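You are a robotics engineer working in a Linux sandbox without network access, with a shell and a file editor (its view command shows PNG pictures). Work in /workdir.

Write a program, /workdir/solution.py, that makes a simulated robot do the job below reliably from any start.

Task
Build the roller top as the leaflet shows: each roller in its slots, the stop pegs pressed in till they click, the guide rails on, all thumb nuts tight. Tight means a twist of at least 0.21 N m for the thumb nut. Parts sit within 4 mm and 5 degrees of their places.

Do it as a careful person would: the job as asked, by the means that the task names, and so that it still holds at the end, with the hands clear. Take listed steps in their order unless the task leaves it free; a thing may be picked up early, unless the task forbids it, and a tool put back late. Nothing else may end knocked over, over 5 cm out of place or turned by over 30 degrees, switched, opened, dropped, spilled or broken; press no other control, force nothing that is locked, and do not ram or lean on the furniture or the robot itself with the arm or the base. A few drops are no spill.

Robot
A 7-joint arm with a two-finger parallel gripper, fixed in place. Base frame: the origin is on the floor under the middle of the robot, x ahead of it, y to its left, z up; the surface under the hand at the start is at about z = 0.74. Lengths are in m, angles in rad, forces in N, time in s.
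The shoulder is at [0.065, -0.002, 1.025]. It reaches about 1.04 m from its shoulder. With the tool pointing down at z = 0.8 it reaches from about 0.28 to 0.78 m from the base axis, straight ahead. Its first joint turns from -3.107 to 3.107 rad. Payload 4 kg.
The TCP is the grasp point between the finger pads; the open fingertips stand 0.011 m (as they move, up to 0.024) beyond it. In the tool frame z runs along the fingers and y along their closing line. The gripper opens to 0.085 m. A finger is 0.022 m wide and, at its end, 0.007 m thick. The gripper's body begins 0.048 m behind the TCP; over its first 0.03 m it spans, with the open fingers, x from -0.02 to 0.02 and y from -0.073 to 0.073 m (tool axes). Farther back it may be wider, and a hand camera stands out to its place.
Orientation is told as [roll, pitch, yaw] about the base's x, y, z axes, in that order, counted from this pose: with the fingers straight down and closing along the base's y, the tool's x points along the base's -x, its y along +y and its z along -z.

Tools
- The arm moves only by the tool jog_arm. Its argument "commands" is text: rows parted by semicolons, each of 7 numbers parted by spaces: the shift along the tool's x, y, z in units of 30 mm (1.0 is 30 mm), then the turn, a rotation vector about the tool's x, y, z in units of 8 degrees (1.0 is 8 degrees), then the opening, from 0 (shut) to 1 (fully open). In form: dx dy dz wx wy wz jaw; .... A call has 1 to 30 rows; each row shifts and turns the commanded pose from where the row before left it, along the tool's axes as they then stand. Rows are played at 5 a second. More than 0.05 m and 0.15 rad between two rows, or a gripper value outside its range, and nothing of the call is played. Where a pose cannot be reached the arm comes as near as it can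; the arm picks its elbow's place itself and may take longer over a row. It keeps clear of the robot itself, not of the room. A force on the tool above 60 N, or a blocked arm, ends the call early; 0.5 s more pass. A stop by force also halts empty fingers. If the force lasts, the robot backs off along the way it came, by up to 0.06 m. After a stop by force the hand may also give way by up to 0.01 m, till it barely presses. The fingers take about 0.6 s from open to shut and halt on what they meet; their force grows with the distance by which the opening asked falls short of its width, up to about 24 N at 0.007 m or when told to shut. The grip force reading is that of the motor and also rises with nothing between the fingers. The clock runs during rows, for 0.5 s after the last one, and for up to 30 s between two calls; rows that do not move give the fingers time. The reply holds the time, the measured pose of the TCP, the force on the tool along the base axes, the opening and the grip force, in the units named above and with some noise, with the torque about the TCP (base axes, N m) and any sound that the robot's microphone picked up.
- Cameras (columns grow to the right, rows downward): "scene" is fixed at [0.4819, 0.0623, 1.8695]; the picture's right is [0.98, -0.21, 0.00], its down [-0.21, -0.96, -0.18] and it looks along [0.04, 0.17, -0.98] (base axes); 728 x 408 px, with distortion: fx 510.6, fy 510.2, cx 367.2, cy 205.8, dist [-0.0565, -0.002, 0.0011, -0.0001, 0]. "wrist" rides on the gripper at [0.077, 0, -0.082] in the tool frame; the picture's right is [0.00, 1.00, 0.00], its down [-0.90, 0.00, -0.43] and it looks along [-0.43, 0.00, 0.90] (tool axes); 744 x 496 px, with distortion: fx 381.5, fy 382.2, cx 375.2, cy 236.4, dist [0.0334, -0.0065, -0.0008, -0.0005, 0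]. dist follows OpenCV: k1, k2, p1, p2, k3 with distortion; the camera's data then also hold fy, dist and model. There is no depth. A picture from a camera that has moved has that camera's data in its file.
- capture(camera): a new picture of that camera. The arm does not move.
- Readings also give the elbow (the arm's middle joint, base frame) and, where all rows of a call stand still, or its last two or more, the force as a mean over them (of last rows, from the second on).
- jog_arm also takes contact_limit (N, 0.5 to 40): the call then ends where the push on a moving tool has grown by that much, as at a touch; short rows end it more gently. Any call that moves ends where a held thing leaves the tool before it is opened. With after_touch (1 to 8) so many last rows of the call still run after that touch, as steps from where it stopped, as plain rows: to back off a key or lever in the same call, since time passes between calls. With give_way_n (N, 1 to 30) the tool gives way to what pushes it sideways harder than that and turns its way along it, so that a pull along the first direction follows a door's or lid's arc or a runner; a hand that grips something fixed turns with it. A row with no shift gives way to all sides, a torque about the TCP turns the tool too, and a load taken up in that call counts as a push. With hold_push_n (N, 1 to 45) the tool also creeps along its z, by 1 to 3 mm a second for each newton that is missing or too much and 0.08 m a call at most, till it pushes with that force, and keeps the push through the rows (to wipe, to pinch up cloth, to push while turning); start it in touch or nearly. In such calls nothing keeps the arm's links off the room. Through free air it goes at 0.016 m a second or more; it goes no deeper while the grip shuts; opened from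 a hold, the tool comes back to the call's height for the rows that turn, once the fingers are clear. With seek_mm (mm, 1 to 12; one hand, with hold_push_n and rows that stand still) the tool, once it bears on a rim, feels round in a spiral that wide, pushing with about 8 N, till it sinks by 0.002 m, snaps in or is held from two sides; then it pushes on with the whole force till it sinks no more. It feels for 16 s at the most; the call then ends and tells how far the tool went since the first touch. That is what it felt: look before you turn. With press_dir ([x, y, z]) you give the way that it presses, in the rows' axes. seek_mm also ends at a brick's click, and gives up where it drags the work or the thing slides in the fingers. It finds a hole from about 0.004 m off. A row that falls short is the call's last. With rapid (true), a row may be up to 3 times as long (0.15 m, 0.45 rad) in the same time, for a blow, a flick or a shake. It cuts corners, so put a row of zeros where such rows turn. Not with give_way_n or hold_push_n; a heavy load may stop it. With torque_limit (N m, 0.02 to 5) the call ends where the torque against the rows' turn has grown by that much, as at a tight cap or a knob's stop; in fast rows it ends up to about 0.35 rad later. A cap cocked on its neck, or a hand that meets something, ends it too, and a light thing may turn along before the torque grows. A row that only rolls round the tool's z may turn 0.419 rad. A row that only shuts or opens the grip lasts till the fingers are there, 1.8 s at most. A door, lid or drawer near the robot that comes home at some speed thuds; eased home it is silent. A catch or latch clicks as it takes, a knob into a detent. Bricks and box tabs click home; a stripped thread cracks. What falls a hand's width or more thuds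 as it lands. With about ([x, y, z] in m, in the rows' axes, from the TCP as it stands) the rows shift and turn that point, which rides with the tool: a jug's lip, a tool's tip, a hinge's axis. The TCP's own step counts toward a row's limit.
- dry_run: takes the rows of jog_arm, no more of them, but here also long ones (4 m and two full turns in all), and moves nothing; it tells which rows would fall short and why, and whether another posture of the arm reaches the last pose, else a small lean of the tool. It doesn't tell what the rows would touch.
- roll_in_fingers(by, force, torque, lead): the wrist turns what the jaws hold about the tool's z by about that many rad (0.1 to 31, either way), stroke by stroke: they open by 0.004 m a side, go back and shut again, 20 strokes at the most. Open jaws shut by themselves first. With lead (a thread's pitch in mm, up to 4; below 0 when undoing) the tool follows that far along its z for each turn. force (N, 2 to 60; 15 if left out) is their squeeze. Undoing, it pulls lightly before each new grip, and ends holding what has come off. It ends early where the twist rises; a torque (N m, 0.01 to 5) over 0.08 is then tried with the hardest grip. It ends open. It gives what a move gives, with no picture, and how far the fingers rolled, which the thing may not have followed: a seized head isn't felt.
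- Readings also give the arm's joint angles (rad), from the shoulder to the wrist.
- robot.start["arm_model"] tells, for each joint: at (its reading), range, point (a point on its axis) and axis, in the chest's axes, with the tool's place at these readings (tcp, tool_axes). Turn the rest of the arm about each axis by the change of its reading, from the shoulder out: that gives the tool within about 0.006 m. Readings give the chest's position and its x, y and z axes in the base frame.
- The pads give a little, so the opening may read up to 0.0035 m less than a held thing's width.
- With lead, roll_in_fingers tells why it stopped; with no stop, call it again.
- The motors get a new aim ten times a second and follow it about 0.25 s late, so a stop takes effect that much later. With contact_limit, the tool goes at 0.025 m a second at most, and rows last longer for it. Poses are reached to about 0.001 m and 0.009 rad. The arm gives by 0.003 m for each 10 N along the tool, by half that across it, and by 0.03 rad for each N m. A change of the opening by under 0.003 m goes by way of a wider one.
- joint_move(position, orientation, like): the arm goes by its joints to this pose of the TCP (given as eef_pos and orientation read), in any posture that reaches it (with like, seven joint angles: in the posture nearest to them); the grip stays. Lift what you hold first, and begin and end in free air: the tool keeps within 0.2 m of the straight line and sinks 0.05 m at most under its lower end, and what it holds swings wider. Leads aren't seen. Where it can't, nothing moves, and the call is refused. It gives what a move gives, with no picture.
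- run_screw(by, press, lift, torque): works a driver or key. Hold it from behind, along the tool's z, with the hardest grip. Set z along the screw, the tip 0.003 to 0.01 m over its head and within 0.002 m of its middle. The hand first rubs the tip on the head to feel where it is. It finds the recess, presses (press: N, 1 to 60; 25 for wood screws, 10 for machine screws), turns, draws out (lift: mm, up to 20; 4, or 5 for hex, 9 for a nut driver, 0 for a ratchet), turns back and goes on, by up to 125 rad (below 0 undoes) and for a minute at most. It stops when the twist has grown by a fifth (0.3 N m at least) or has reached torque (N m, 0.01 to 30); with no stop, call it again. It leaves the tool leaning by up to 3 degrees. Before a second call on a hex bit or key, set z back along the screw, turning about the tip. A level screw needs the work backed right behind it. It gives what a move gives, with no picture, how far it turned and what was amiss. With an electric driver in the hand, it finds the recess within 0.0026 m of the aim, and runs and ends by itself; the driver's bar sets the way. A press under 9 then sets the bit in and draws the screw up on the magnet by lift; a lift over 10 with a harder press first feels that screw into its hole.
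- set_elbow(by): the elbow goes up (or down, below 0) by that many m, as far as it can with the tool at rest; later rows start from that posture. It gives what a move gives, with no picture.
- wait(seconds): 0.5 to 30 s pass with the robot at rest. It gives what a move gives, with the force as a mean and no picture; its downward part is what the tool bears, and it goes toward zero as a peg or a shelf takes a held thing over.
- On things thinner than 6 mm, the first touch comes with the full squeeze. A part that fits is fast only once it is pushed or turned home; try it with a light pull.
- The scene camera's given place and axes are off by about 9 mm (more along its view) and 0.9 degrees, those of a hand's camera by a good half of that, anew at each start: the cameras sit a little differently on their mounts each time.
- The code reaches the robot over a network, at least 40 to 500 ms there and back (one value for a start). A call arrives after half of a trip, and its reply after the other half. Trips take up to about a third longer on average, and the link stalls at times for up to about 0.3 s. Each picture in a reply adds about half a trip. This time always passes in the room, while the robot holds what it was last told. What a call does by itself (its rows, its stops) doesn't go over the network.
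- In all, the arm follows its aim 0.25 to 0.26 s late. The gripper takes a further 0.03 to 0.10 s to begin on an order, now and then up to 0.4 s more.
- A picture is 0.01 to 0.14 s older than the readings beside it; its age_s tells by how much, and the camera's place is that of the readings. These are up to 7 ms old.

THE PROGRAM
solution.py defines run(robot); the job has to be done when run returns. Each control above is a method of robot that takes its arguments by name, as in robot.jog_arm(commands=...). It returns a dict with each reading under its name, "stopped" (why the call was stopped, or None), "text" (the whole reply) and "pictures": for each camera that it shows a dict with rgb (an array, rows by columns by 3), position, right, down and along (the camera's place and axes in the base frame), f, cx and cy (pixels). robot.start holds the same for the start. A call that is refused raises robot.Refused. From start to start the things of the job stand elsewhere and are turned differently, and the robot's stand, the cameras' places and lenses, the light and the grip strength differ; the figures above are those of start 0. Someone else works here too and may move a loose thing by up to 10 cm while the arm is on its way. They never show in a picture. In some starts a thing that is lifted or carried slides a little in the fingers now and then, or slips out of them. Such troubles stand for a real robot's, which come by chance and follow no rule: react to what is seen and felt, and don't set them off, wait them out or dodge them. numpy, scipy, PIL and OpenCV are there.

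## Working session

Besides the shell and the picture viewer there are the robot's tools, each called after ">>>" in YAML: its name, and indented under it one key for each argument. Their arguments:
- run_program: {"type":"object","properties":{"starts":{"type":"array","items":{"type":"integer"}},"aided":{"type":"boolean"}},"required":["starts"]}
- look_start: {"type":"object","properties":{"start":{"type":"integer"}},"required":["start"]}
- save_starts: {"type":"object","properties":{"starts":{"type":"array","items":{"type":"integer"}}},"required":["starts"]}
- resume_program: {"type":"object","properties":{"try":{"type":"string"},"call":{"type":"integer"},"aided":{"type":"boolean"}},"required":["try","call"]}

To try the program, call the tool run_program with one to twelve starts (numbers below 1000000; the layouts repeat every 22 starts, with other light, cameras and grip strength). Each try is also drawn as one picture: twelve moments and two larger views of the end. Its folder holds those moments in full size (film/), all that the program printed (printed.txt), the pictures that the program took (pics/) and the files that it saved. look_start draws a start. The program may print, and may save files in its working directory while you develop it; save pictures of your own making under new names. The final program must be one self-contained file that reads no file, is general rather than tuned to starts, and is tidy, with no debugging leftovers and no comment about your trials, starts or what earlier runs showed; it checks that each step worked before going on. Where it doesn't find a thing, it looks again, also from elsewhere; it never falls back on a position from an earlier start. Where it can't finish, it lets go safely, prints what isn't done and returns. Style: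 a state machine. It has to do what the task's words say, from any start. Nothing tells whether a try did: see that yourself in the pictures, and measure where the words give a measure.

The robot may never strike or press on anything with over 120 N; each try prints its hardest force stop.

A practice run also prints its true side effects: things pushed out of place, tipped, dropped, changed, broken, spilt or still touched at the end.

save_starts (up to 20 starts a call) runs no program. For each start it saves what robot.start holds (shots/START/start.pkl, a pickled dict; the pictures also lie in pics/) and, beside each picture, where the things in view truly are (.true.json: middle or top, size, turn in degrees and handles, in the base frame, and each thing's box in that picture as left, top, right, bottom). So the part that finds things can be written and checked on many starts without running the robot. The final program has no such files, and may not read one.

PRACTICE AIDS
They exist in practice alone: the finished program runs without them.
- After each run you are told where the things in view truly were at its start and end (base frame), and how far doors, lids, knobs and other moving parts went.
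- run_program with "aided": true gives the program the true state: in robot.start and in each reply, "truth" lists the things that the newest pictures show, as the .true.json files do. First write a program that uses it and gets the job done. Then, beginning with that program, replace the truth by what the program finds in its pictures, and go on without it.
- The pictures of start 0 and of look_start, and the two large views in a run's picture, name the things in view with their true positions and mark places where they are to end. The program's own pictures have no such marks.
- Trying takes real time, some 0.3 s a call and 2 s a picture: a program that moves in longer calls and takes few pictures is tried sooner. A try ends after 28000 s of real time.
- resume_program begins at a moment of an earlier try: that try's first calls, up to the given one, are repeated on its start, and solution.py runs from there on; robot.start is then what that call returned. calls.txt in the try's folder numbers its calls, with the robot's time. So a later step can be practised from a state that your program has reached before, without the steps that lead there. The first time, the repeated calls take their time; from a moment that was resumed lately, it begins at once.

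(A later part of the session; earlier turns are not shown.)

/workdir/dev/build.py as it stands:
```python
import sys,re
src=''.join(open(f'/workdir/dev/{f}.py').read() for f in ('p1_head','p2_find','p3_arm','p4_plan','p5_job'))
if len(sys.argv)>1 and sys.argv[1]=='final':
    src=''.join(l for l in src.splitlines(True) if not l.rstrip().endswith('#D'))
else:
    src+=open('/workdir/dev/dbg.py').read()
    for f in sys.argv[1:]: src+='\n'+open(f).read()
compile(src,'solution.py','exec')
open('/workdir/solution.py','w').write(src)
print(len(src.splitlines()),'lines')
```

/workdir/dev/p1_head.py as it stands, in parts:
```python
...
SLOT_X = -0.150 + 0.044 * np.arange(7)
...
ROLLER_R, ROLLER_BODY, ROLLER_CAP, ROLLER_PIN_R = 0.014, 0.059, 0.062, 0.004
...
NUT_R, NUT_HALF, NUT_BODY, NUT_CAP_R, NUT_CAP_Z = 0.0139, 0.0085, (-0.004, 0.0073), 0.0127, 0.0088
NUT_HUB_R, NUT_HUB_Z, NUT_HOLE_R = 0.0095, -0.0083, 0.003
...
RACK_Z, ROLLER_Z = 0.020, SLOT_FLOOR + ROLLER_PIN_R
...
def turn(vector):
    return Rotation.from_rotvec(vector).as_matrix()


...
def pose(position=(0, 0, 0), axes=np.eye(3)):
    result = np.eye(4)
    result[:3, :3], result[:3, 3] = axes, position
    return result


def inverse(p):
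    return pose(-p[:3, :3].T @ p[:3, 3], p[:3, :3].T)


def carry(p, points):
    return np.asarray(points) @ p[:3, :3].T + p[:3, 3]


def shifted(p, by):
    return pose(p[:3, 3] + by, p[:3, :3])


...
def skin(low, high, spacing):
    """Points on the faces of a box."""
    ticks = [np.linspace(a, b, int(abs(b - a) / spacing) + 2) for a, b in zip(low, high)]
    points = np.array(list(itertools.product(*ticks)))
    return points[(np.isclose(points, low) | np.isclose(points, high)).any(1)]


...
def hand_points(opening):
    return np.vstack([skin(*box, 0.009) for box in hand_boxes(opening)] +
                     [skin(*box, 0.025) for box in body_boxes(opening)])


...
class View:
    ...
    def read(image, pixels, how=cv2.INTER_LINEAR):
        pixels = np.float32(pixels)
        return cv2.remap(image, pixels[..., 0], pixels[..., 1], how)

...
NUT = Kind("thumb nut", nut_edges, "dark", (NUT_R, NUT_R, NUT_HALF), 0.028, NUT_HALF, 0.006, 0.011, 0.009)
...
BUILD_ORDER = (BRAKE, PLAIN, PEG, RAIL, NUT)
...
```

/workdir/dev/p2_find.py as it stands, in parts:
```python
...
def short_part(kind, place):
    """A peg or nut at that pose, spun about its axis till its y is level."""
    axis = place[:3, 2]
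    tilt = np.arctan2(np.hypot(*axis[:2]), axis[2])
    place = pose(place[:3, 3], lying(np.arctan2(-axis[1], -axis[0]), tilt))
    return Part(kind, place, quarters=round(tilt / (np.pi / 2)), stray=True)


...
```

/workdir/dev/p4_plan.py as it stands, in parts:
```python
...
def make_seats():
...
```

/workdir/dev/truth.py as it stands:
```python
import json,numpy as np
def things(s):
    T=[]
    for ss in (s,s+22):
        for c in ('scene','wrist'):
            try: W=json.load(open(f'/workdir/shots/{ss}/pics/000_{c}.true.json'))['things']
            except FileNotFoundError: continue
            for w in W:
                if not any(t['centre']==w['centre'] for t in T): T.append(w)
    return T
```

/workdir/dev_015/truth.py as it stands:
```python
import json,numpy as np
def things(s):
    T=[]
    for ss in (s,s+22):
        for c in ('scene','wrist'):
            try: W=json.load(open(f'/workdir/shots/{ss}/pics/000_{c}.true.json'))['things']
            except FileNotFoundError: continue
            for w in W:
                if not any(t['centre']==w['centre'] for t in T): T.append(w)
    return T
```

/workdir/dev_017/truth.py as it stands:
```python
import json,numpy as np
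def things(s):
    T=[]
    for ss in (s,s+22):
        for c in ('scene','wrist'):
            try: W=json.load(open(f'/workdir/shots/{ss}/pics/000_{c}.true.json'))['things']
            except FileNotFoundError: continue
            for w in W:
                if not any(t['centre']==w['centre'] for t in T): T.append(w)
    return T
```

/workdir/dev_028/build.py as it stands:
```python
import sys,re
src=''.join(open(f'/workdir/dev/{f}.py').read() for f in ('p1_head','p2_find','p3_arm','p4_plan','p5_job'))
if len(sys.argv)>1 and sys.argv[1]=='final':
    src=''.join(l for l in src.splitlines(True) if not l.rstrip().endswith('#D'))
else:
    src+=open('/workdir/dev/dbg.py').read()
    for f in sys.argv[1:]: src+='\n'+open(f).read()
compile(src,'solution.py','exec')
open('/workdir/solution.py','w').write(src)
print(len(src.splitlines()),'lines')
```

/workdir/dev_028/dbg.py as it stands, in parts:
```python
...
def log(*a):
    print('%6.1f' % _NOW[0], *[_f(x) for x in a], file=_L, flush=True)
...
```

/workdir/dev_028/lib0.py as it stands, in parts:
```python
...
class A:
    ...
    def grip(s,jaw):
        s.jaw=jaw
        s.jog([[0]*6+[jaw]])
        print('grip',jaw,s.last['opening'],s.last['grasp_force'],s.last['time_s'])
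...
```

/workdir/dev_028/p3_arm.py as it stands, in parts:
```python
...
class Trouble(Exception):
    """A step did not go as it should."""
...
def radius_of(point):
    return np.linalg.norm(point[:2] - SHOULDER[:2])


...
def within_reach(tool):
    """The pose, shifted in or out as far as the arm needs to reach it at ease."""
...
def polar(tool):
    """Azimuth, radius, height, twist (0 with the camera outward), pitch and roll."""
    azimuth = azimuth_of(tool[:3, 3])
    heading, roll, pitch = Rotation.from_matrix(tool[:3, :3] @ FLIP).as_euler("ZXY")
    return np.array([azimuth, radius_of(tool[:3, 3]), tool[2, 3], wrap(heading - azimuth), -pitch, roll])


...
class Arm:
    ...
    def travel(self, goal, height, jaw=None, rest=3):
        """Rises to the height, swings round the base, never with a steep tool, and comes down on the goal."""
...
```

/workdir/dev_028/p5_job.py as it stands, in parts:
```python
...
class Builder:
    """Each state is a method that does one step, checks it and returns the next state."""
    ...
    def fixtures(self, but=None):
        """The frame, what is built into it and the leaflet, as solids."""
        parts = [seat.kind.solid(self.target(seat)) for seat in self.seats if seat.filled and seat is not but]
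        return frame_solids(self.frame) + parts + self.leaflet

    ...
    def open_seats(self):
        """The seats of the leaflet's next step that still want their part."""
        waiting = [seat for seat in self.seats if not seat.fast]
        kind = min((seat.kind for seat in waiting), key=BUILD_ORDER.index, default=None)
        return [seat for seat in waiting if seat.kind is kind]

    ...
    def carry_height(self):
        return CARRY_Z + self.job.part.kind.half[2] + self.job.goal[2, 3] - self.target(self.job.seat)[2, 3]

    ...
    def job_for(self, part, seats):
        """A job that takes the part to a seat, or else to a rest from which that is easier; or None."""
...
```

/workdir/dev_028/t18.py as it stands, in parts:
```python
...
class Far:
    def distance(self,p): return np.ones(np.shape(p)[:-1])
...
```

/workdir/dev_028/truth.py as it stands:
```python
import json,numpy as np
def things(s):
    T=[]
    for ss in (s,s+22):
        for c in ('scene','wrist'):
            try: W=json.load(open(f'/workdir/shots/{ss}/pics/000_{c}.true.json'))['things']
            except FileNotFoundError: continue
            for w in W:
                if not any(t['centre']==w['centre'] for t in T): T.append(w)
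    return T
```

View /workdir/dev/v/a.png

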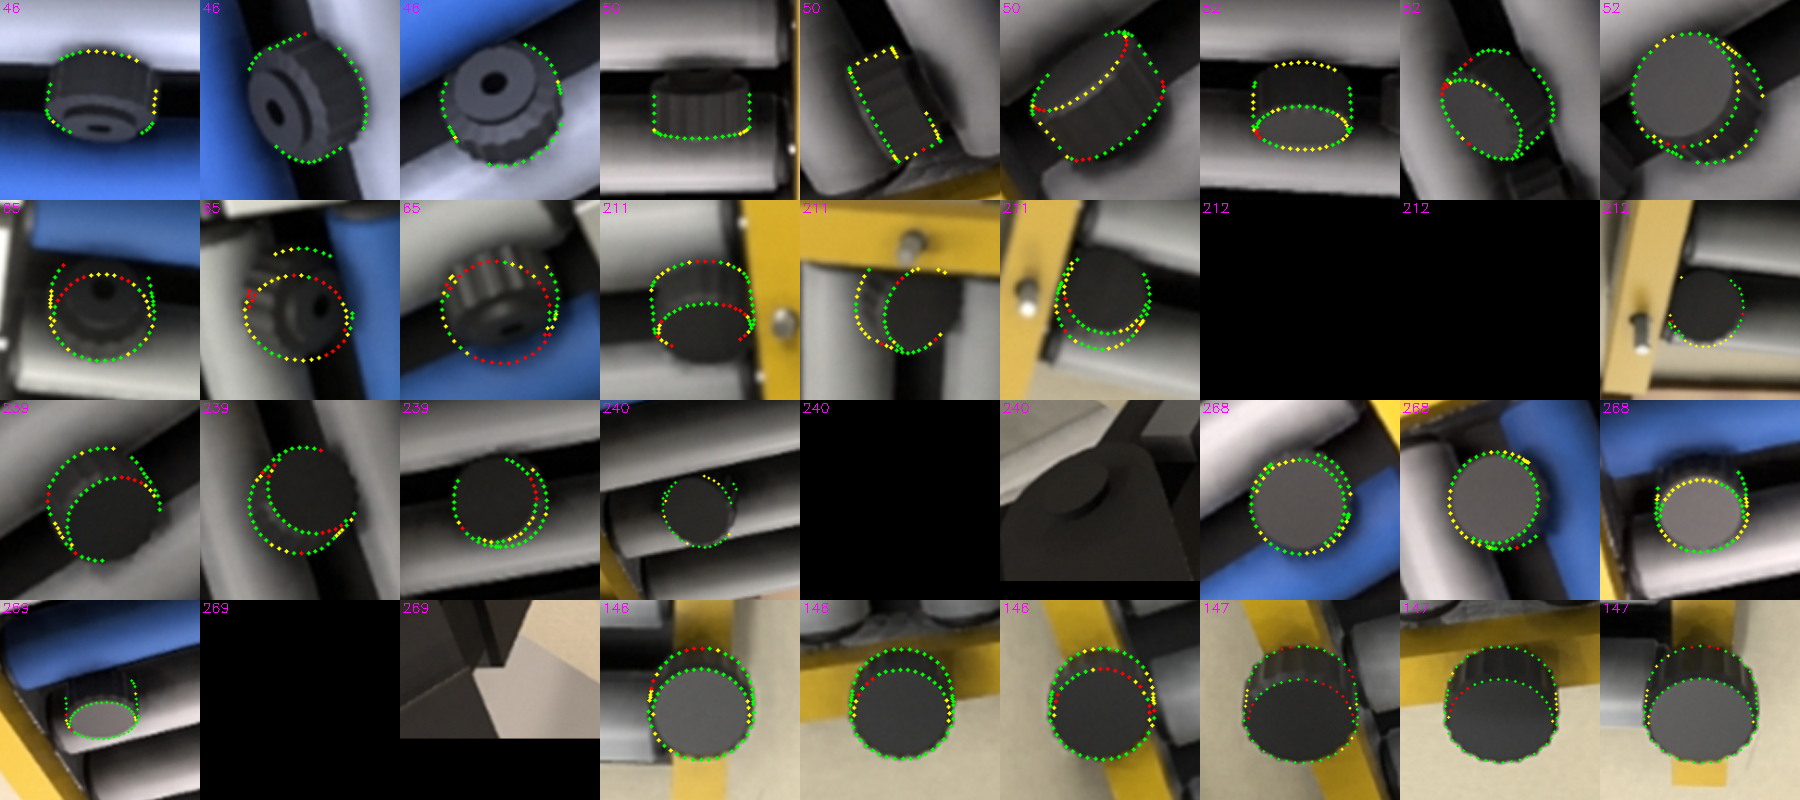

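```bash
cd /workdir; cat dev/t18.py; cat dev/p3_arm.py | sed -n 1,232p
```

```text
import sys; sys.path.insert(0,'/workdir/dev')
for f in ('p1_head','p2_find','p3_arm','p4_plan','p5_job'): exec(''.join(l for l in open(f'/workdir/dev/{f}.py') if not l.rstrip().endswith('#D')))
from truth import things
import time
class Far:
    def distance(self,p): return np.ones(np.shape(p)[:-1])
rng=np.random.default_rng(int(sys.argv[1]))
for trial in range(int(sys.argv[2])):
    s=int(rng.integers(22))
    T=things(s); f=[t for t in T if 'frame' in t['name']][0]; F=pose((*f['centre'][:2],.74),turn(Z*np.radians(f['yaw'])))
    for kind,q in ((PEG,1),(NUT,1),(NUT,2),(RAIL,1),(RAIL,0),(PLAIN,0)):
        b=Builder.__new__(Builder); b.frame=F; b.seats=make_seats(); b.leaflet=[]; b.wood=b.things=Far(); b.shunned=[]; b.parts=[]
        for x in b.seats:
            if BUILD_ORDER.index(x.kind)<BUILD_ORDER.index(kind): x.filled=x.fast=True
        while True:
            yaw=rng.uniform(0,6.28); c=around(azimuth_of(F[:3,3])+rng.uniform(-.9,.9),rng.uniform(.33,.78),0)
            axes=turn(Z*yaw)@turn(Y*-np.pi/2*q*(not kind.long))
            c[2]=TABLE_Z+np.abs(axes[2])@kind.half
            P=pose(c,axes)
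            pts=carry(P,skin(-np.array(kind.half),kind.half,.01))
            if min(so.distance(pts).min() for so in frame_solids(F))>.002: break
        part=Part(kind,P,quarters=q,stray=True); b.parts=[part]
        t0=time.time(); j=b.job_for(part,b.open_seats()); dt=time.time()-t0
        room=min(so.distance(pts).min() for so in frame_solids(F))
        head='%2d %-12s q%d r%.2f yaw%5.2f room%3.0f %4.1fs '%(s,kind.name,q,radius_of(c),wrap(yaw-azimuth_of(c)),room*1e3,dt)
        if j is None: print(head,'NONE'); continue
        a=polar(j.grasp); g=polar(j.goal); end=j.goal@j.held
        print(head,'c%.1f t%.1f p%.2f r%.2f o%d h%s > %s r%.2f t%.1f p%.2f r%.2f endz %.2f toll %.1f'%(j.cost,a[3],a[4],a[5],j.opening*1e3,(j.held[:3,3]*1e3).round(),j.seat.name,g[1],g[3],g[4],g[5],end[2,2],j.seat.toll))


# --------------------------------------------------------------------------------------- arm

ROW_SHIFT, ROW_TURN, ROWS_PER_CALL = 0.03, np.radians(8), 30
UPRIGHT = np.diag([-1.0, 1.0, -1.0])
CAMERA_IN_TOOL = pose((0.077, 0, -0.082), turn(Y * -CAMERA_LEAN) @ turn(Z * np.pi / 2))


class Trouble(Exception):
    """A step did not go as it should."""


def azimuth_of(point):
    return np.arctan2(point[1] - SHOULDER[1], point[0] - SHOULDER[0])


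def radius_of(point):
    return np.linalg.norm(point[:2] - SHOULDER[:2])


def around(azimuth, radius, height):
    return SHOULDER * (1, 1, 0) + (radius * np.cos(azimuth), radius * np.sin(azimuth), height)


def between(a, b):
    """The shift and the turn that lead from one pose to another, in base axes."""
    return np.r_[b[:3, 3] - a[:3, 3], turn_of(b[:3, :3] @ a[:3, :3].T)]


def posture(tool):
    """With the elbow up: the wrist's distance from the shoulder, the upper arm's lean, the wrist's bend
    in the arm's plane, and the tool's lean out of that plane."""
    wrist = tool[:3, 3] - WRIST_BACK * tool[:3, 2] - SHOULDER
    stretch = np.linalg.norm(wrist)
    slope = np.arccos(wrist[2] / stretch)
    upper, fore = (np.arccos(np.clip((a * a + stretch ** 2 - b * b) / (2 * a * stretch), -1, 1))
                   for a, b in ((UPPER_ARM, FOREARM), (FOREARM, UPPER_ARM)))
    outward, aside, up = tool[:3, 2] @ turn(Z * np.arctan2(wrist[1], wrist[0]))
    return stretch, slope - upper, np.pi - slope - fore - np.arctan2(outward, -up), abs(aside)


def within_reach(tool):
    """The pose, shifted in or out as far as the arm needs to reach it at ease."""
    outward = 0.003 * turn(Z * azimuth_of(tool[:3, 3])) @ X
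    for _ in range(100):
        stretch, lean, bend, _ = posture(tool)
        if stretch > REACH or (bend > MOST_BEND and stretch > 0.6):
            tool = shifted(tool, -outward)
        elif stretch < NEAREST or lean < 0.28:
            tool = shifted(tool, outward)
        else:
            break
    return tool


def reachable(tool):
    """The pose itself, unless the arm cannot get there at all."""
    stretch, _, bend, _ = posture(tool)
    return within_reach(tool) if stretch > REACH + 0.004 or bend > MOST_BEND + 0.03 else tool


def polar(tool):
    """Azimuth, radius, height, twist (0 with the camera outward), pitch and roll."""
    azimuth = azimuth_of(tool[:3, 3])
    heading, roll, pitch = Rotation.from_matrix(tool[:3, :3] @ FLIP).as_euler("ZXY")
    return np.array([azimuth, radius_of(tool[:3, 3]), tool[2, 3], wrap(heading - azimuth), -pitch, roll])


def from_polar(q):
    return pose(around(*q[:3]), tool_axes(q[0] + q[3], q[4], q[5]))


def viewpoint(target, distance, heading, pitch=CAMERA_LEAN):
    """The tool pose at which the camera looks at the target from that far."""
    axes = tool_axes(heading, pitch) @ CAMERA_IN_TOOL[:3, :3]
    return within_reach(pose(target - distance * axes[:, 2], axes) @ inverse(CAMERA_IN_TOOL))


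class Arm:
    """Moves the tool. aim is where it has been told to be, tool is where it is."""

    def __init__(self, robot):
        self.robot, self.reply = robot, robot.start
        self.aim, self.jaw = self.tool, self.opening
        self.keep_off, self.heard = [], ""
        self.burden = np.zeros((0, 3))      # points of what the hand holds, in the tool frame

    @property
    def tool(self):
        axes = Rotation.from_euler("xyz", self.reply["orientation"]).as_matrix() @ UPRIGHT
        return pose(self.reply["eef_pos"], axes)

    @property
    def opening(self):
        return self.reply["opening"]

    @property
    def stopped(self):
        return self.reply["stopped"]

    @property
    def force(self):
        return np.array(self.reply.get("mean force", self.reply["ft_force"]))

    def play(self, rows, **limits):
        """Plays rows of (pose, opening). Tells whether all of them were played."""
        for first in range(0, len(rows), ROWS_PER_CALL):
            lines = []
            for target, self.jaw in rows[first:first + ROWS_PER_CALL]:
                step, self.aim = inverse(self.aim) @ target, target
                numbers = (*step[:3, 3] / ROW_SHIFT, *turn_of(step[:3, :3]) / ROW_TURN,
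                           np.clip(self.jaw / FULL_OPENING, 0, 1))
                lines.append(" ".join(f"{n:.5f}" for n in numbers))
            self.reply = self.robot.jog_arm(commands=";".join(lines), **limits)
            self.heard += str(self.reply.get("heard", ""))
            trace(self, limits)  #D
            if self.stopped or "hold_push_n" in limits:
                self.aim = self.tool
            if self.stopped:
                return False
        return True

    def rows_along(self, waypoints, jaw, step, start=None):
        rows, start = [], self.aim if start is None else start
        for goal in waypoints:
            change = between(start, goal)
            count = int(max(np.linalg.norm(change[:3]) / step, np.linalg.norm(change[3:]) / 0.14)) + 1
            rows += [(nudged(start, change * (k + 1) / count, np.eye(3)), jaw) for k in range(count)]
            start = goal
        return rows

    def move(self, *waypoints, jaw=None, step=0.035, rest=1):
        """Goes through free air, straight from each pose to the next."""
        self.run(self.rows_along(waypoints, self.jaw if jaw is None else jaw, step), rest)

    def run(self, rows, rest):
        if not self.play(rows + rows[-1:] * rest):
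            raise Trouble(f"the arm was stopped: {self.stopped}")
        miss = between(self.aim, self.tool)
        distance = np.linalg.norm(miss[:3])
        self.aim = nudged(self.aim, (0.25 if distance < 0.0016 else 0.8) * miss, np.eye(3))
        if distance > 0.012:
            log(self.reply['text'])  #D
            raise Trouble("the arm did not get there")

    def travel(self, goal, height, jaw=None, rest=3):
        """Rises to the height, swings round the base, never with a steep tool, and comes down on the goal."""
        self.raise_elbow()
        start, end = polar(self.aim), polar(goal)
        joint = self.reply["joint angles"][6]
        start[3] = joint + wrap(start[3] - joint)
        start[2], end[2] = max(start[2], height), max(end[2], height)
        knots = [start] + [q * (1, 1, 1, 1, 0, 0) for q in (start, end) if np.hypot(*q[4:]) > STEEP] + [end]
        route = []
        for a, b in zip(knots, knots[1:]):
            change = np.abs(b - a)
            count = int(max(np.hypot(change[0] * max(a[1], b[1]), np.hypot(*change[1:3])) / 0.033,
                            (change[0] + np.linalg.norm(change[3:])) / 0.13)) + 2
            route += [self.cleared(from_polar(q)) for q in np.linspace(a, b, count)]
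        rise = self.rows_along(route[:1], self.jaw, 0.02)
        self.run(rise + self.rows_along(route[1:] + [goal], self.jaw if jaw is None else jaw, 0.035, route[0]), rest)

    def cleared(self, tool):
        """The pose, raised till the burden hangs clear, and drawn in from what stands tall."""
        tool = within_reach(shifted(tool, Z * (CARRY_Z - carry(tool, self.burden)[:, 2].min(initial=CARRY_Z))))
        inward = -0.005 * turn(Z * azimuth_of(tool[:3, 3])) @ X
        points = np.vstack([hand_points(0.05), self.burden])
        for _ in range(30):
            if all(solid.distance(carry(tool, points)).min() > 0.015 for solid in self.keep_off):
                break
            tool = shifted(tool, inward)
        return tool

    def raise_elbow(self):
        """Brings the arm back to its plain posture, with the elbow up, if it has strayed from it."""
        joints, wrist = self.reply["joint angles"], carry(self.tool, -WRIST_BACK * Z)
        if joints[1] < 0 or abs(joints[2]) > 1.4 or abs(joints[4]) > 1.9:
            if self.aim[2, 3] < 0.97:
                eased = self.aim @ pose(axes=turn(Z * 0.2 * joints[6]))
                self.move(within_reach(shifted(eased, Z * (0.97 - self.aim[2, 3]))))
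            azimuth = float(azimuth_of(wrist))
            self.reply = self.robot.joint_move(position=around(azimuth, 0.42, 1.03).tolist(),
                                               orientation=[0.0, 0.0, wrap(azimuth - np.pi)],
                                               like=[azimuth, 0.35, 0.0, 1.57, 0.0, 1.22, 0.0])
            self.aim = self.tool
            log('unfolded', joints, self.reply['joint angles'], self.reply['text'])  #D
        elif abs((self.reply["elbow"] - SHOULDER) @ unit(np.cross(Z, wrist - SHOULDER))) > 0.1:
            log('elbow', self.reply['elbow'], self.reply['joint angles'])  #D
            self.reply = self.robot.set_elbow(by=0.2)
            self.aim = self.tool
            log('   ->', self.reply['elbow'], self.reply['joint angles'])  #D

    def come_to_rest(self):
        """Aims at where the tool is, and rolls the last joint off its end stop if it has got there."""
        self.aim, joint = self.tool, self.reply["joint angles"][6]
        if abs(joint) > 2.95:
            self.play(self.rolling(0.2 * np.sign(joint), self.jaw, 0.1))
            self.aim = self.tool

    def settle(self, *waypoints, step=0.02):
        """Like move, but corrects what the arm falls short by, as long as it touches nothing."""
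        self.move(*waypoints, step=step)
        for _ in range(3):
            miss = between(self.tool, waypoints[-1])
            if np.linalg.norm(self.force) > 8:
                raise Trouble("the hand has met something")
            if np.linalg.norm(miss[:2]) < 0.0011 and abs(miss[2]) < 0.0016:
                break
            self.move(waypoints[-1])

    def feel(self, by, limit, step=0.005):
        """Goes on by that much, or till a touch. Tells whether there was a touch."""
        return not self.play(self.rows_along([shifted(self.aim, by)], self.jaw, step), contact_limit=limit)

    def lift(self, by, limit):
        """Draws what is held straight up. Tells whether it has come free."""
        blocked = self.feel(Z * by, limit)
        return not blocked and np.linalg.norm(self.force) < 5 and np.linalg.norm(self.reply["wrist_torque"]) < 0.6

    def bear_down(self, poses, force, **more):
        """Goes through the poses, all the while pushing down with that force."""
        down = (self.aim[:3, :3].T @ -Z).round(4).tolist()
        self.play([(p, self.jaw) for p in poses], hold_push_n=force, press_dir=down, **more)

    def grip(self, opening, rest=0):
        self.play([(self.aim, opening)] * (1 + rest))

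    def rolling(self, by, jaw, step):
        """The rows that turn the tool about its own axis."""
        count = int(abs(by) / step) + 1
        return [(self.aim @ pose(axes=turn(Z * by * (k + 1) / count)), jaw) for k in range(count)]
```

```bash
cd /workdir; cat > dev/t24.py <<'E'
exec(open('/workdir/dev/t18.py').read().split('rng=')[0])
rng=np.random.default_rng(int(sys.argv[1]))
outline = np.vstack([skin((-NUT_R, 0, NUT_BODY[0]), (NUT_R, 0, NUT_BODY[1]), 0.002), skin((-NUT_HUB_R, 0, NUT_HUB_Z), (NUT_HUB_R, 0, NUT_CAP_Z), 0.002)])
shifts=np.linspace(-0.008, 0.008, 33)
for trial in range(int(sys.argv[2])):
    s=int(rng.integers(22))
    T=things(s); f=[t for t in T if 'frame' in t['name']][0]; F=pose((*f['centre'][:2],.74),turn(Z*np.radians(f['yaw'])))
    for deg in (4,33,66,90,130,175):
        kind=NUT; tilt=np.radians(deg)*rng.choice([-1,1])
        b=Builder.__new__(Builder); b.frame=F; b.seats=make_seats(); b.leaflet=[]; b.wood=b.things=Far(); b.shunned=[]; b.parts=[]
        for x in b.seats:
            if BUILD_ORDER.index(x.kind)<BUILD_ORDER.index(kind): x.filled=x.fast=True
        x, _, z = turn(Y * tilt) @ outline.T
        rise = ROLLER_R ** 2 - (np.abs(x + shifts[:, None]) - (GROOVE_X[0] - SLOT_X[0])) ** 2
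        heights = ROLLER_Z + np.where(rise > 0, np.sqrt(np.abs(rise)) - z, 0).max(1)
        y=rng.uniform(-.05,.05)
        P=F@pose((rng.choice(GROOVE_X)+shifts[heights.argmin()],y,heights.min()),turn(Y*tilt))
        part=short_part(NUT,P); b.parts=[part]
        t0=time.time(); j=b.job_for(part,b.open_seats()); dt=time.time()-t0
        head='%2d tilt %4d z %.4f y %3.0f q%d r%.2f %4.1fs '%(s,np.degrees(tilt),heights.min(),y*1e3,part.quarters,radius_of(P[:3,3]),dt)
        if j is None: print(head,'NONE'); continue
        a=polar(j.grasp); g=polar(j.goal); end=j.goal@j.held
        gap=min(so.distance(carry(j.grasp,hand_points(round(j.opening,3)))).min() for so in b.fixtures())
        print(head,'c%.1f gap %.1f t%.1f p%.2f r%.2f o%d h%s > %s p%.2f r%.2f endz %.2f toll %.1f'%(j.cost,gap*1e3,a[3],a[4],a[5],j.opening*1e3,(j.held[:3,3]*1e3).round(),j.seat.name,g[4],g[5],end[2,2],j.seat.toll))
E
python3 dev/t24.py 1 6
```

```text
10 tilt    4 z 0.0398 y  45 q0 r0.65  2.0s  c2.7 gap 4.2 t0.0 p-0.00 r0.07 o46 h[-0.  0. 26.] > the rear left stud p-0.00 r0.00 endz 1.00 toll 0.0
10 tilt  -33 z 0.0379 y  45 q0 r0.65  3.5s  c12.6 gap -5.1 t1.6 p-0.08 r-0.00 o46 h[-1. -0. 27.] > the rear left stud p0.50 r0.00 endz 1.00 toll 0.0
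10 tilt  -66 z 0.0384 y  -8 q1 r0.60  1.4s  c2.3 gap 2.1 t-1.5 p0.63 r0.00 o46 h[ 1.  0. 19.] > the table p-0.52 r0.00 endz 1.00 toll 0.1
10 tilt   90 z 0.0382 y  -9 q1 r0.61  3.1s  c3.9 gap 0.9 t1.8 p0.90 r0.00 o46 h[-2.  0. 20.] > the table p-0.67 r0.00 endz 1.00 toll 0.1
10 tilt  130 z 0.0373 y -47 q1 r0.60  0.7s  NONE
10 tilt  175 z 0.0425 y   4 q2 r0.63  4.6s  c2.6 gap 5.0 t1.8 p-0.84 r-0.00 o46 h[ 6.  0. 19.] > the table p0.82 r0.00 endz 0.00 toll 0.1
 7 tilt   -4 z 0.0398 y -20 q0 r0.50  3.3s  c2.4 gap 6.6 t-1.3 p0.07 r0.00 o46 h[ 0.  0. 26.] > the front left stud p-0.00 r0.00 endz 1.00 toll 0.0
 7 tilt  -33 z 0.0379 y -37 q0 r0.47  3.2s  c5.9 gap 0.4 t1.7 p-0.08 r-0.00 o38 h[-1.  0. 27.] > the front left stud p0.50 r0.00 endz 1.00 toll 0.0
 7 tilt  -66 z 0.0384 y -30 q1 r0.47  1.5s  c3.5 gap 2.1 t-1.5 p0.63 r0.00 o34 h[ 1.  0. 19.] > the table p-0.52 r0.00 endz 1.00 toll 0.1
 7 tilt   90 z 0.0382 y  25 q1 r0.53  2.6s  c4.1 gap 1.1 t1.6 p0.90 r-0.00 o38 h[-2. -0. 20.] > the table p-0.67 r0.00 endz 1.00 toll 0.1
 7 tilt -130 z 0.0373 y  -1 q1 r0.50  1.7s  c9.1 gap -0.0 t1.5 p-0.85 r-0.00 o46 h[ 3. -0. 15.] > the table p-0.15 r0.00 endz 0.00 toll 5.1
 7 tilt -175 z 0.0425 y  46 q2 r0.57  4.0s  c9.6 gap 0.2 t0.3 p-0.45 r0.09 o46 h[ 4.  0. 23.] > the table p1.12 r0.00 endz 0.00 toll 0.1
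 2 tilt    4 z 0.0398 y   4 q0 r0.59  2.8s  c2.3 gap 6.6 t-1.1 p-0.07 r0.00 o46 h[ 0.  0. 26.] > the front left stud p-0.00 r0.00 endz 1.00 toll 0.0
 2 tilt  -33 z 0.0379 y -34 q0 r0.50  2.6s  c5.4 gap 0.1 t-1.4 p0.58 r0.00 o34 h[ 0.  0. 22.] > the front left stud p0.00 r0.00 endz 1.00 toll 0.0
 2 tilt   66 z 0.0384 y   2 q1 r0.53  1.6s  c2.3 gap 2.1 t1.8 p0.63 r-0.00 o46 h[ 1.  0. 19.] > the table p-0.52 r0.00 endz 1.00 toll 0.1
 2 tilt  -90 z 0.0382 y  12 q1 r0.55  2.4s  c3.7 gap 0.9 t-1.3 p0.90 r0.00 o46 h[-2.  0. 20.] > the table p-0.67 r0.00 endz 1.00 toll 0.1
 2 tilt  130 z 0.0373 y  11 q1 r0.58  1.4s  c9.3 gap 0.2 t2.0 p0.70 r0.00 o46 h[-4.  0. 14.] > the table p-0.00 r0.00 endz 0.00 toll 5.1
 2 tilt  175 z 0.0425 y -46 q2 r0.53  4.2s  c9.4 gap 0.2 t0.4 p-0.45 r-0.09 o46 h[ 4.  0. 23.] > the table p1.12 r0.00 endz 0.00 toll 0.1
11 tilt    4 z 0.0398 y -44 q0 r0.50  2.5s  c2.7 gap 4.2 t0.2 p0.00 r0.07 o46 h[ 0.  0. 26.] > the front left stud p-0.00 r0.00 endz 1.00 toll 0.0
11 tilt  -33 z 0.0379 y  35 q0 r0.59  2.7s  c5.6 gap 0.4 t1.8 p-0.08 r0.00 o38 h[-1. -0. 27.] > the front left stud p0.50 r0.00 endz 1.00 toll 0.0
11 tilt  -66 z 0.0384 y -24 q1 r0.53  1.8s  c2.9 gap 2.1 t-1.4 p0.63 r0.00 o46 h[ 1.  0. 19.] > the table p-0.52 r0.00 endz 1.00 toll 0.1
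11 tilt  -90 z 0.0382 y   1 q1 r0.58  2.6s  c3.5 gap 0.9 t-1.2 p0.90 r0.00 o46 h[-2.  0. 20.] > the table p-0.67 r0.00 endz 1.00 toll 0.1
11 tilt  130 z 0.0373 y  25 q1 r0.58  1.5s  c9.7 gap 0.5 t1.8 p0.70 r-0.00 o34 h[-4.  0. 14.] > the table p-0.00 r0.00 endz 0.00 toll 5.1
11 tilt -175 z 0.0425 y  32 q2 r0.57  4.6s  c3.3 gap 2.0 t1.5 p-0.66 r-0.00 o34 h[ 6. -0. 19.] > the table p0.82 r0.00 endz 0.00 toll 0.1
 1 tilt    4 z 0.0398 y  29 q0 r0.65  2.9s  c2.7 gap 4.2 t0.2 p0.00 r0.07 o46 h[ 0. -0. 26.] > the front left stud p-0.00 r0.00 endz 1.00 toll 0.0
 1 tilt  -33 z 0.0379 y  30 q0 r0.63  2.4s  c3.8 gap 2.0 t-1.5 p0.58 r0.00 o34 h[-0.  0. 22.] > the front left stud p-0.00 r0.00 endz 1.00 toll 0.0
 1 tilt  -66 z 0.0384 y -42 q1 r0.56  3.6s  c16.2 gap -5.0 t1.5 p-0.33 r0.00 o34 h[-5.  0. 26.] > the table p0.82 r0.00 endz 1.00 toll 0.1
 1 tilt   90 z 0.0382 y  36 q1 r0.65  2.1s  c12.0 gap -2.1 t-1.3 p-0.60 r-0.00 o34 h[-1.  0. 21.] > the table p0.97 r0.00 endz 1.00 toll 0.1
 1 tilt  130 z 0.0373 y  -3 q1 r0.60  1.4s  c9.1 gap -0.0 t1.7 p0.85 r-0.00 o46 h[-3.  0. 15.] > the table p0.15 r0.00 endz 0.00 toll 5.1
 1 tilt -175 z 0.0425 y -49 q2 r0.57  4.6s  c10.4 gap 0.8 t0.3 p0.15 r0.09 o46 h[-5.  0. 21.] > the table p0.15 r0.00 endz -1.00 toll 5.1
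14 tilt   -4 z 0.0398 y  34 q0 r0.56  2.7s  c2.8 gap 4.2 t0.3 p0.00 r-0.07 o46 h[-0. -0. 26.] > the front left stud p-0.00 r0.00 endz 1.00 toll 0.0
14 tilt   33 z 0.0379 y -28 q0 r0.48  2.4s  c3.6 gap 1.2 t1.7 p0.78 r-0.00 o34 h[-0.  0. 20.] > the front left stud p0.20 r0.00 endz 1.00 toll 0.0
14 tilt   66 z 0.0384 y  31 q1 r0.55  1.7s  c3.7 gap 2.1 t1.8 p0.63 r0.00 o34 h[ 1. -0. 19.] > the table p-0.52 r0.00 endz 1.00 toll 0.1
14 tilt   90 z 0.0382 y -35 q1 r0.51  2.2s  c8.7 gap -0.9 t2.0 p0.90 r-0.00 o34 h[-2. -0. 20.] > the table p-0.67 r0.00 endz 1.00 toll 0.1
14 tilt -130 z 0.0373 y  39 q1 r0.55  1.2s  c17.7 gap -4.0 t1.7 p0.05 r0.00 o34 h[ 3.  0. 23.] > the table p0.75 r0.00 endz 0.00 toll 5.1
14 tilt  175 z 0.0425 y   9 q2 r0.52  4.0s  c2.1 gap 7.7 t-1.4 p-0.66 r0.00 o46 h[ 6.  0. 19.] > the table p0.82 r0.00 endz 0.00 toll 0.1
```

```bash
cd /workdir; cat > dev/x_groove.py <<'E'
_align = Builder.align
_cnt = {}
def _drop_align(self):
    arm, job, kind = self.arm, self.job, self.job.part.kind
    if not hasattr(self, '_rng'):
        self._rng = np.random.default_rng(int(abs(self.frame[0, 3]) * 1e6))
    if kind is not NUT or job.part.stray or job.misses:
        return _align(self)
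    spot = carry(self.frame, (self._rng.uniform(-.13, .1), self._rng.uniform(-.045, .045), 0))
    h = self.carry_height()
    goal = shifted(job.goal, np.r_[(spot - (job.goal @ job.held)[:3, 3])[:2], h - job.goal[2, 3]])
    arm.travel(within_reach(goal), h, rest=0)
    arm.grip(kind.width + 0.006); arm.grip(0)
    log('DROPPED', kind.name, carry(inverse(self.frame), (arm.tool @ job.held)[:3, 3]), arm.opening)
    raise Trouble('injected')
Builder.align = _drop_align
E
python3 dev/build.py dev/x_groove.py; python3 dev/undef.py; cat dev/lg.sh; df -h /workdir | tail -1
```

```text
1985 lines
unused local back hand_boxes
unused local s frame_solids
unused local own all_profiles
unused local span fit
unused local place find_frame
unused local play track_frame
unused local arc odd_spot
unused local kind open_seats
unused local near work_home
unused: ['run', 'time', '_cnt']
unused methods: ['__init__', '__init__', '__init__', '__init__', 'find_frame', 'calibrate', 'survey', 'search', 'choose', 'pick', 'press', 'screw', 'tighten', 'inspect', 'recover', 'set_down']
long lines [1524, 1541, 1680, 1953, 1958, 1959, 1960]
#!/bin/bash
# lg.sh run t0 t1 [all]
awk -v a=$2 -v b=$3 -v all=$4 '$1>=a && $1<=b && (all!="" || $2!=".")' /workdir/runs/$1/log.txt | sed 's/; the commanded pose is now the measured one//; s/  */ /g' | cut -c1-190
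/dev/vda        252G  5.1G   77G   7% /
```

>>> run_program:
  starts: [330,331,332,333,334]
  aided: true

```text
start 330: the program ran to its end; ended at 1787 s after 734 calls; force stops 0; side effects: none; picture: runs/029_start330/film.png
truly, at the start (base frame, m): roller frame middle [0.637, 0.32, 0.77], turned -38.0 degrees; plain roller middle [0.317, 0.574, 0.76], turned -45.0 degrees; plain roller middle [0.402, 0.489, 0.76], turned -45.0 degrees; plain roller middle [0.814, 0.149, 0.76], turned -29.0 degrees; brake roller middle [0.444, 0.446, 0.76], turned -45.0 degrees; plain roller middle [0.919, 0.091, 0.76], turned -29.0 degrees; plain roller middle [0.36, 0.531, 0.76], turned -45.0 degrees; brake roller middle [0.867, 0.12, 0.76], turned -29.0 degrees; guide rail middle [0.506, 0.128, 0.748], turned -43.0 degrees; guide rail middle [0.549, 0.169, 0.748], turned -44.0 degrees; thumb nut middle [0.234, 0.454, 0.748], turned 50.0 degrees; thumb nut middle [0.266, 0.598, 0.748], turned 110.0 degrees; thumb nut middle [0.274, 0.401, 0.748], turned 167.0 degrees; thumb nut middle [0.172, 0.414, 0.748], turned 137.0 degrees; stop peg middle [0.452, 0.107, 0.765], turned 168.0 degrees; roller rest middle [0.382, 0.509, 0.745], turned -45.0 degrees
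truly, at the end (base frame, m): roller frame middle [0.637, 0.32, 0.77], turned -38.0 degrees; plain roller middle [0.519, 0.411, 0.764], turned -38.0 degrees; plain roller middle [0.588, 0.357, 0.764], turned -38.0 degrees; plain roller middle [0.553, 0.386, 0.764], turned -38.0 degrees; brake roller middle [0.727, 0.248, 0.764], turned -38.0 degrees; plain roller middle [0.693, 0.276, 0.764], turned -38.0 degrees; plain roller middle [0.658, 0.303, 0.764], turned -38.0 degrees; brake roller middle [0.623, 0.331, 0.764], turned -38.0 degrees; guide rail middle [0.593, 0.263, 0.782], turned -38.0 degrees; guide rail middle [0.682, 0.378, 0.782], turned -38.0 degrees; thumb nut middle [0.599, 0.404, 0.773], turned 9.0 degrees; thumb nut middle [0.693, 0.184, 0.798], turned -45.0 degrees; thumb nut middle [0.569, 0.364, 0.777], turned 155.0 degrees; thumb nut middle [0.55, 0.345, 0.779], turned 155.0 degrees; stop peg middle [0.779, 0.244, 0.777], turned -170.0 degrees; stop peg middle [0.744, 0.2, 0.777], turned 24.0 degrees
truly, parts that move: teal gift box left front ear turns from 90 (shut) to 0 (open) degrees: -0 at the start, -0 to -0 on the way, -0 at the end
ALIGN: injected
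ALIGN: injected
PICK: the fingers did not close on the thumb nut
ALIGN: injected
ALIGN: injected
SEARCH: no thumb nut is found there
CHOOSE: a thumb nut is missing
SEARCH: no thumb nut is found there
SEARCH: no thumb nut is found there
CHOOSE: a thumb nut is missing
CHOOSE: a thumb nut is missing
SEARCH: no thumb nut is found there
SEARCH: no thumb nut is found there
SEARCH: no thumb nut is found there
CHOOSE: a thumb nut is missing
SEARCH: no thumb nut is found there
Not done: the thumb nut for the front left stud, the thumb nut for the rear left stud, the thumb nut for the rear right stud

start 331: the program ran to its end; ended at 1787 s after 812 calls; force stops 0; side effects: none; picture: runs/029_start331/film.png
truly, at the start (base frame, m): roller frame middle [0.461, -0.448, 0.77], turned -132.0 degrees; plain roller middle [0.77, -0.147, 0.76], turned -133.0 degrees; plain roller middle [0.688, -0.234, 0.76], turned -133.0 degrees; plain roller middle [0.244, -0.595, 0.76], turned -124.0 degrees; brake roller middle [0.647, -0.278, 0.76], turned -133.0 degrees; plain roller middle [0.177, -0.694, 0.76], turned -124.0 degrees; plain roller middle [0.729, -0.191, 0.76], turned -133.0 degrees; brake roller middle [0.21, -0.645, 0.76], turned -124.0 degrees; guide rail middle [0.324, -0.296, 0.748], turned -135.0 degrees; guide rail middle [0.356, -0.345, 0.748], turned -134.0 degrees; thumb nut middle [0.499, -0.176, 0.748], turned 100.0 degrees; thumb nut middle [0.626, -0.07, 0.748], turned -105.0 degrees; thumb nut middle [0.504, -0.053, 0.748], turned -28.0 degrees; thumb nut middle [0.583, -0.17, 0.748], turned 73.0 degrees; stop peg middle [0.147, -0.434, 0.765], turned 43.0 degrees; stop peg middle [0.307, -0.748, 0.765], turned -31.0 degrees
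truly, at the end (base frame, m): roller frame middle [0.461, -0.448, 0.77], turned -133.0 degrees; plain roller middle [0.563, -0.337, 0.764], turned -133.0 degrees; plain roller middle [0.502, -0.402, 0.764], turned -133.0 degrees; plain roller middle [0.444, -0.468, 0.764], turned -133.0 degrees; brake roller middle [0.384, -0.532, 0.764], turned -133.0 degrees; plain roller middle [0.414, -0.499, 0.764], turned -132.0 degrees; plain roller middle [0.533, -0.37, 0.764], turned -133.0 degrees; brake roller middle [0.472, -0.434, 0.764], turned -133.0 degrees; guide rail middle [0.515, -0.497, 0.782], turned -133.0 degrees; guide rail middle [0.407, -0.399, 0.782], turned -133.0 degrees; thumb nut middle [0.321, -0.493, 0.798], turned 6.0 degrees; thumb nut middle [0.427, -0.591, 0.798], turned 153.0 degrees; thumb nut middle [0.485, -0.482, 0.779], turned -49.0 degrees; thumb nut middle [0.601, -0.402, 0.798], turned -69.0 degrees; stop peg middle [0.333, -0.545, 0.777], turned 61.0 degrees; stop peg middle [0.374, -0.583, 0.777], turned -14.0 degrees
ALIGN: injected
ALIGN: injected
ALIGN: injected
ALIGN: injected
PICK: the fingers met something on their way to the thumb nut
PICK: the fingers met something on their way to the thumb nut
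PICK: the fingers met something on their way to the thumb nut
PICK: the fingers met something on their way to the thumb nut
PICK: the fingers met something on their way to the thumb nut
PICK: the fingers met something on their way to the thumb nut
PICK: the fingers met something on their way to the thumb nut
PICK: the fingers met something on their way to the thumb nut
PICK: the fingers met something on their way to the thumb nut
PICK: the fingers met something on their way to the thumb nut
CHOOSE: no thumb nut is found within reach
PICK: the fingers met something on their way to the thumb nut
PICK: the fingers met something on their way to the thumb nut
PICK: the fingers met something on their way to the thumb nut
Not done: the thumb nut for the rear right stud

start 332: the program ran to its end; ended at 1545 s after 715 calls; force stops 0; side effects: none; picture: runs/029_start332/film.png
truly, at the start (base frame, m): roller frame middle [0.567, 0.22, 0.77], turned -47.0 degrees; plain roller middle [0.264, 0.564, 0.76], turned -43.0 degrees; plain roller middle [0.353, 0.482, 0.76], turned -43.0 degrees; plain roller middle [0.749, 0.099, 0.76], turned -45.0 degrees; brake roller middle [0.397, 0.442, 0.76], turned -43.0 degrees; plain roller middle [0.834, 0.014, 0.76], turned -45.0 degrees; plain roller middle [0.309, 0.523, 0.76], turned -43.0 degrees; brake roller middle [0.792, 0.057, 0.76], turned -45.0 degrees; guide rail middle [0.387, 0.161, 0.748], turned -36.0 degrees; guide rail middle [0.478, 0.153, 0.748], turned -45.0 degrees; thumb nut middle [0.299, 0.349, 0.748], turned 100.0 degrees; thumb nut middle [0.183, 0.428, 0.748], turned 126.0 degrees; thumb nut middle [0.099, 0.372, 0.748], turned 47.0 degrees; thumb nut middle [0.253,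 0.38, 0.748], turned 134.0 degrees; stop peg middle [0.757, -0.123, 0.765], turned 140.0 degrees; stop peg middle [0.759, -0.064, 0.765], turned 164.0 degrees
truly, at the end (base frame, m): roller frame middle [0.567, 0.22, 0.77], turned -47.0 degrees; plain roller middle [0.464, 0.329, 0.764], turned -46.0 degrees; plain roller middle [0.525, 0.267, 0.764], turned -47.0 degrees; plain roller middle [0.493, 0.297, 0.764], turned -47.0 degrees; brake roller middle [0.645, 0.136, 0.764], turned -47.0 degrees; plain roller middle [0.616, 0.169, 0.764], turned -47.0 degrees; plain roller middle [0.584, 0.201, 0.764], turned -46.0 degrees; brake roller middle [0.556, 0.233, 0.764], turned -47.0 degrees; guide rail middle [0.62, 0.27, 0.782], turned -47.0 degrees; guide rail middle [0.515, 0.17, 0.782], turned -47.0 degrees; thumb nut middle [0.578, 0.283, 0.776], turned 117.0 degrees; thumb nut middle [0.708, 0.177, 0.798], turned -1.0 degrees; thumb nut middle [0.099, 0.372, 0.748], turned 47.0 degrees; thumb nut middle [0.532, 0.363, 0.798], turned 46.0 degrees; stop peg middle [0.696, 0.125, 0.777], turned 168.0 degrees; stop peg middle [0.655, 0.086, 0.777], turned 177.0 degrees
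ALIGN: injected
PICK: the thumb nut is not where it was
ALIGN: injected
ALIGN: injected
PICK: the fingers met something on their way to the thumb nut
PICK: the fingers met something on their way to the thumb nut
PICK: the fingers met something on their way to the thumb nut
PICK: the fingers met something on their way to the thumb nut
PICK: the fingers met something on their way to the thumb nut
PICK: the fingers met something on their way to the thumb nut
PICK: the fingers met something on their way to the thumb nut
PICK: the fingers did not close on the thumb nut
PICK: the fingers met something on their way to the thumb nut
PICK: the fingers met something on their way to the thumb nut
PICK: the fingers met something on their way to the thumb nut
PICK: the fingers met something on their way to the thumb nut
PICK: the fingers met something on their way to the thumb nut
PICK: the fingers did not close on the thumb nut
Not done: the thumb nut for the front right stud, the thumb nut for the rear right stud

start 333: the program ran to its end; ended at 1134 s after 512 calls; force stops 0; side effects: none; picture: runs/029_start333/film.png
truly, at the start (base frame, m): roller frame middle [0.547, 0.298, 0.77], turned -46.0 degrees; plain roller middle [0.245, 0.594, 0.76], turned -26.0 degrees; plain roller middle [0.353, 0.541, 0.76], turned -26.0 degrees; plain roller middle [0.771, 0.139, 0.76], turned -47.0 degrees; brake roller middle [0.407, 0.515, 0.76], turned -26.0 degrees; plain roller middle [0.853, 0.051, 0.76], turned -47.0 degrees; plain roller middle [0.299, 0.567, 0.76], turned -26.0 degrees; brake roller middle [0.812, 0.095, 0.76], turned -47.0 degrees; guide rail middle [0.457, 0.039, 0.748], turned -44.0 degrees; guide rail middle [0.333, 0.274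, 0.748], turned 140.0 degrees; thumb nut middle [0.319, 0.37, 0.748], turned -62.0 degrees; thumb nut middle [0.172, 0.487, 0.748], turned -19.0 degrees; thumb nut middle [0.133, 0.435, 0.748], turned -38.0 degrees; thumb nut middle [0.221, 0.461, 0.748], turned -147.0 degrees; stop peg middle [0.464, 0.128, 0.765], turned -44.0 degrees; stop peg middle [0.649, 0.103, 0.765], turned -130.0 degrees
truly, at the end (base frame, m): roller frame middle [0.547, 0.298, 0.77], turned -46.0 degrees; plain roller middle [0.442, 0.406, 0.764], turned -46.0 degrees; plain roller middle [0.565, 0.28, 0.764], turned -46.0 degrees; plain roller middle [0.474, 0.375, 0.764], turned -46.0 degrees; brake roller middle [0.626, 0.216, 0.764], turned -46.0 degrees; plain roller middle [0.596, 0.248, 0.764], turned -46.0 degrees; plain roller middle [0.503, 0.343, 0.764], turned -46.0 degrees; brake roller middle [0.534, 0.311, 0.764], turned -46.0 degrees; guide rail middle [0.495, 0.248, 0.782], turned -46.0 degrees; guide rail middle [0.598, 0.349, 0.782], turned 134.0 degrees; thumb nut middle [0.583, 0.156, 0.798], turned 141.0 degrees; thumb nut middle [0.688, 0.257, 0.798], turned -126.0 degrees; thumb nut middle [0.405, 0.34, 0.798], turned -6.0 degrees; thumb nut middle [0.51, 0.441, 0.798], turned -172.0 degrees; stop peg middle [0.636, 0.165, 0.777], turned -45.0 degrees; stop peg middle [0.677, 0.204, 0.777], turned -117.0 degrees
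PICK: the thumb nut is not where it was
ALIGN: injected
ALIGN: injected
ALIGN: injected
The roller top is built.

start 334: the program ran to its end; ended at 1758 s after 710 calls; force stops 0; side effects: none; picture: runs/029_start334/film.png
truly, at the start (base frame, m): roller frame middle [0.531, 0.355, 0.77], turned -54.0 degrees; plain roller middle [0.265, 0.681, 0.76], turned -56.0 degrees; plain roller middle [0.332, 0.582, 0.76], turned -56.0 degrees; plain roller middle [0.706, 0.172, 0.76], turned -65.0 degrees; brake roller middle [0.366, 0.532, 0.76], turned -56.0 degrees; plain roller middle [0.757, 0.064, 0.76], turned -65.0 degrees; plain roller middle [0.299, 0.632, 0.76], turned -56.0 degrees; brake roller middle [0.732, 0.118, 0.76], turned -65.0 degrees; guide rail middle [0.344, 0.216, 0.748], turned -49.0 degrees; guide rail middle [0.361, 0.265, 0.748], turned -45.0 degrees; thumb nut middle [0.133, 0.557, 0.748], turned -82.0 degrees; thumb nut middle [0.188, 0.727, 0.748], turned -100.0 degrees; thumb nut middle [0.276, 0.411, 0.748], turned 164.0 degrees; thumb nut middle [0.097, 0.483, 0.748], turned -77.0 degrees; stop peg middle [0.493, 0.01, 0.765], turned 174.0 degrees; stop peg middle [0.83, -0.029, 0.765], turned -121.0 degrees
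truly, at the end (base frame, m): roller frame middle [0.531, 0.355, 0.77], turned -54.0 degrees; plain roller middle [0.441, 0.475, 0.764], turned -54.0 degrees; plain roller middle [0.493, 0.404, 0.764], turned -54.0 degrees; plain roller middle [0.546, 0.334, 0.764], turned -54.0 degrees; brake roller middle [0.598, 0.262, 0.764], turned -54.0 degrees; plain roller middle [0.572, 0.299, 0.764], turned -54.0 degrees; plain roller middle [0.467, 0.439, 0.764], turned -54.0 degrees; brake roller middle [0.519, 0.368, 0.764], turned -54.0 degrees; guide rail middle [0.472, 0.311, 0.782], turned -54.0 degrees; guide rail middle [0.589, 0.397, 0.782], turned -54.0 degrees; thumb nut middle [0.478, 0.475, 0.78], turned -54.0 degrees; thumb nut middle [0.513, 0.501, 0.798], turned -3.0 degrees; thumb nut middle [0.396, 0.415, 0.798], turned 119.0 degrees; thumb nut middle [0.665, 0.294, 0.798], turned -151.0 degrees
ALIGN: injected
ALIGN: injected
ALIGN: injected
ALIGN: injected
CHOOSE: no thumb nut is found within reach
PICK: the thumb nut is not where it was
SEARCH: no thumb nut is found there
PICK: the thumb nut is not where it was
SEARCH: no thumb nut is found there
CHOOSE: no thumb nut is found within reach
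PICK: the thumb nut is not where it was
SEARCH: no thumb nut is found there
SURVEY: it found no way there; nothing moved
SURVEY: it found no way there; nothing moved
SURVEY: it found no way there; nothing moved
SURVEY: it found no way there; nothing moved
SURVEY: it found no way there; nothing moved
SURVEY: it found no way there; nothing moved
SURVEY: it found no way there; nothing moved
RECOVER: the arm did not get there
RECOVER: the arm did not get there
RECOVER: the arm did not get there
Not done: the thumb nut for the front right stud
```

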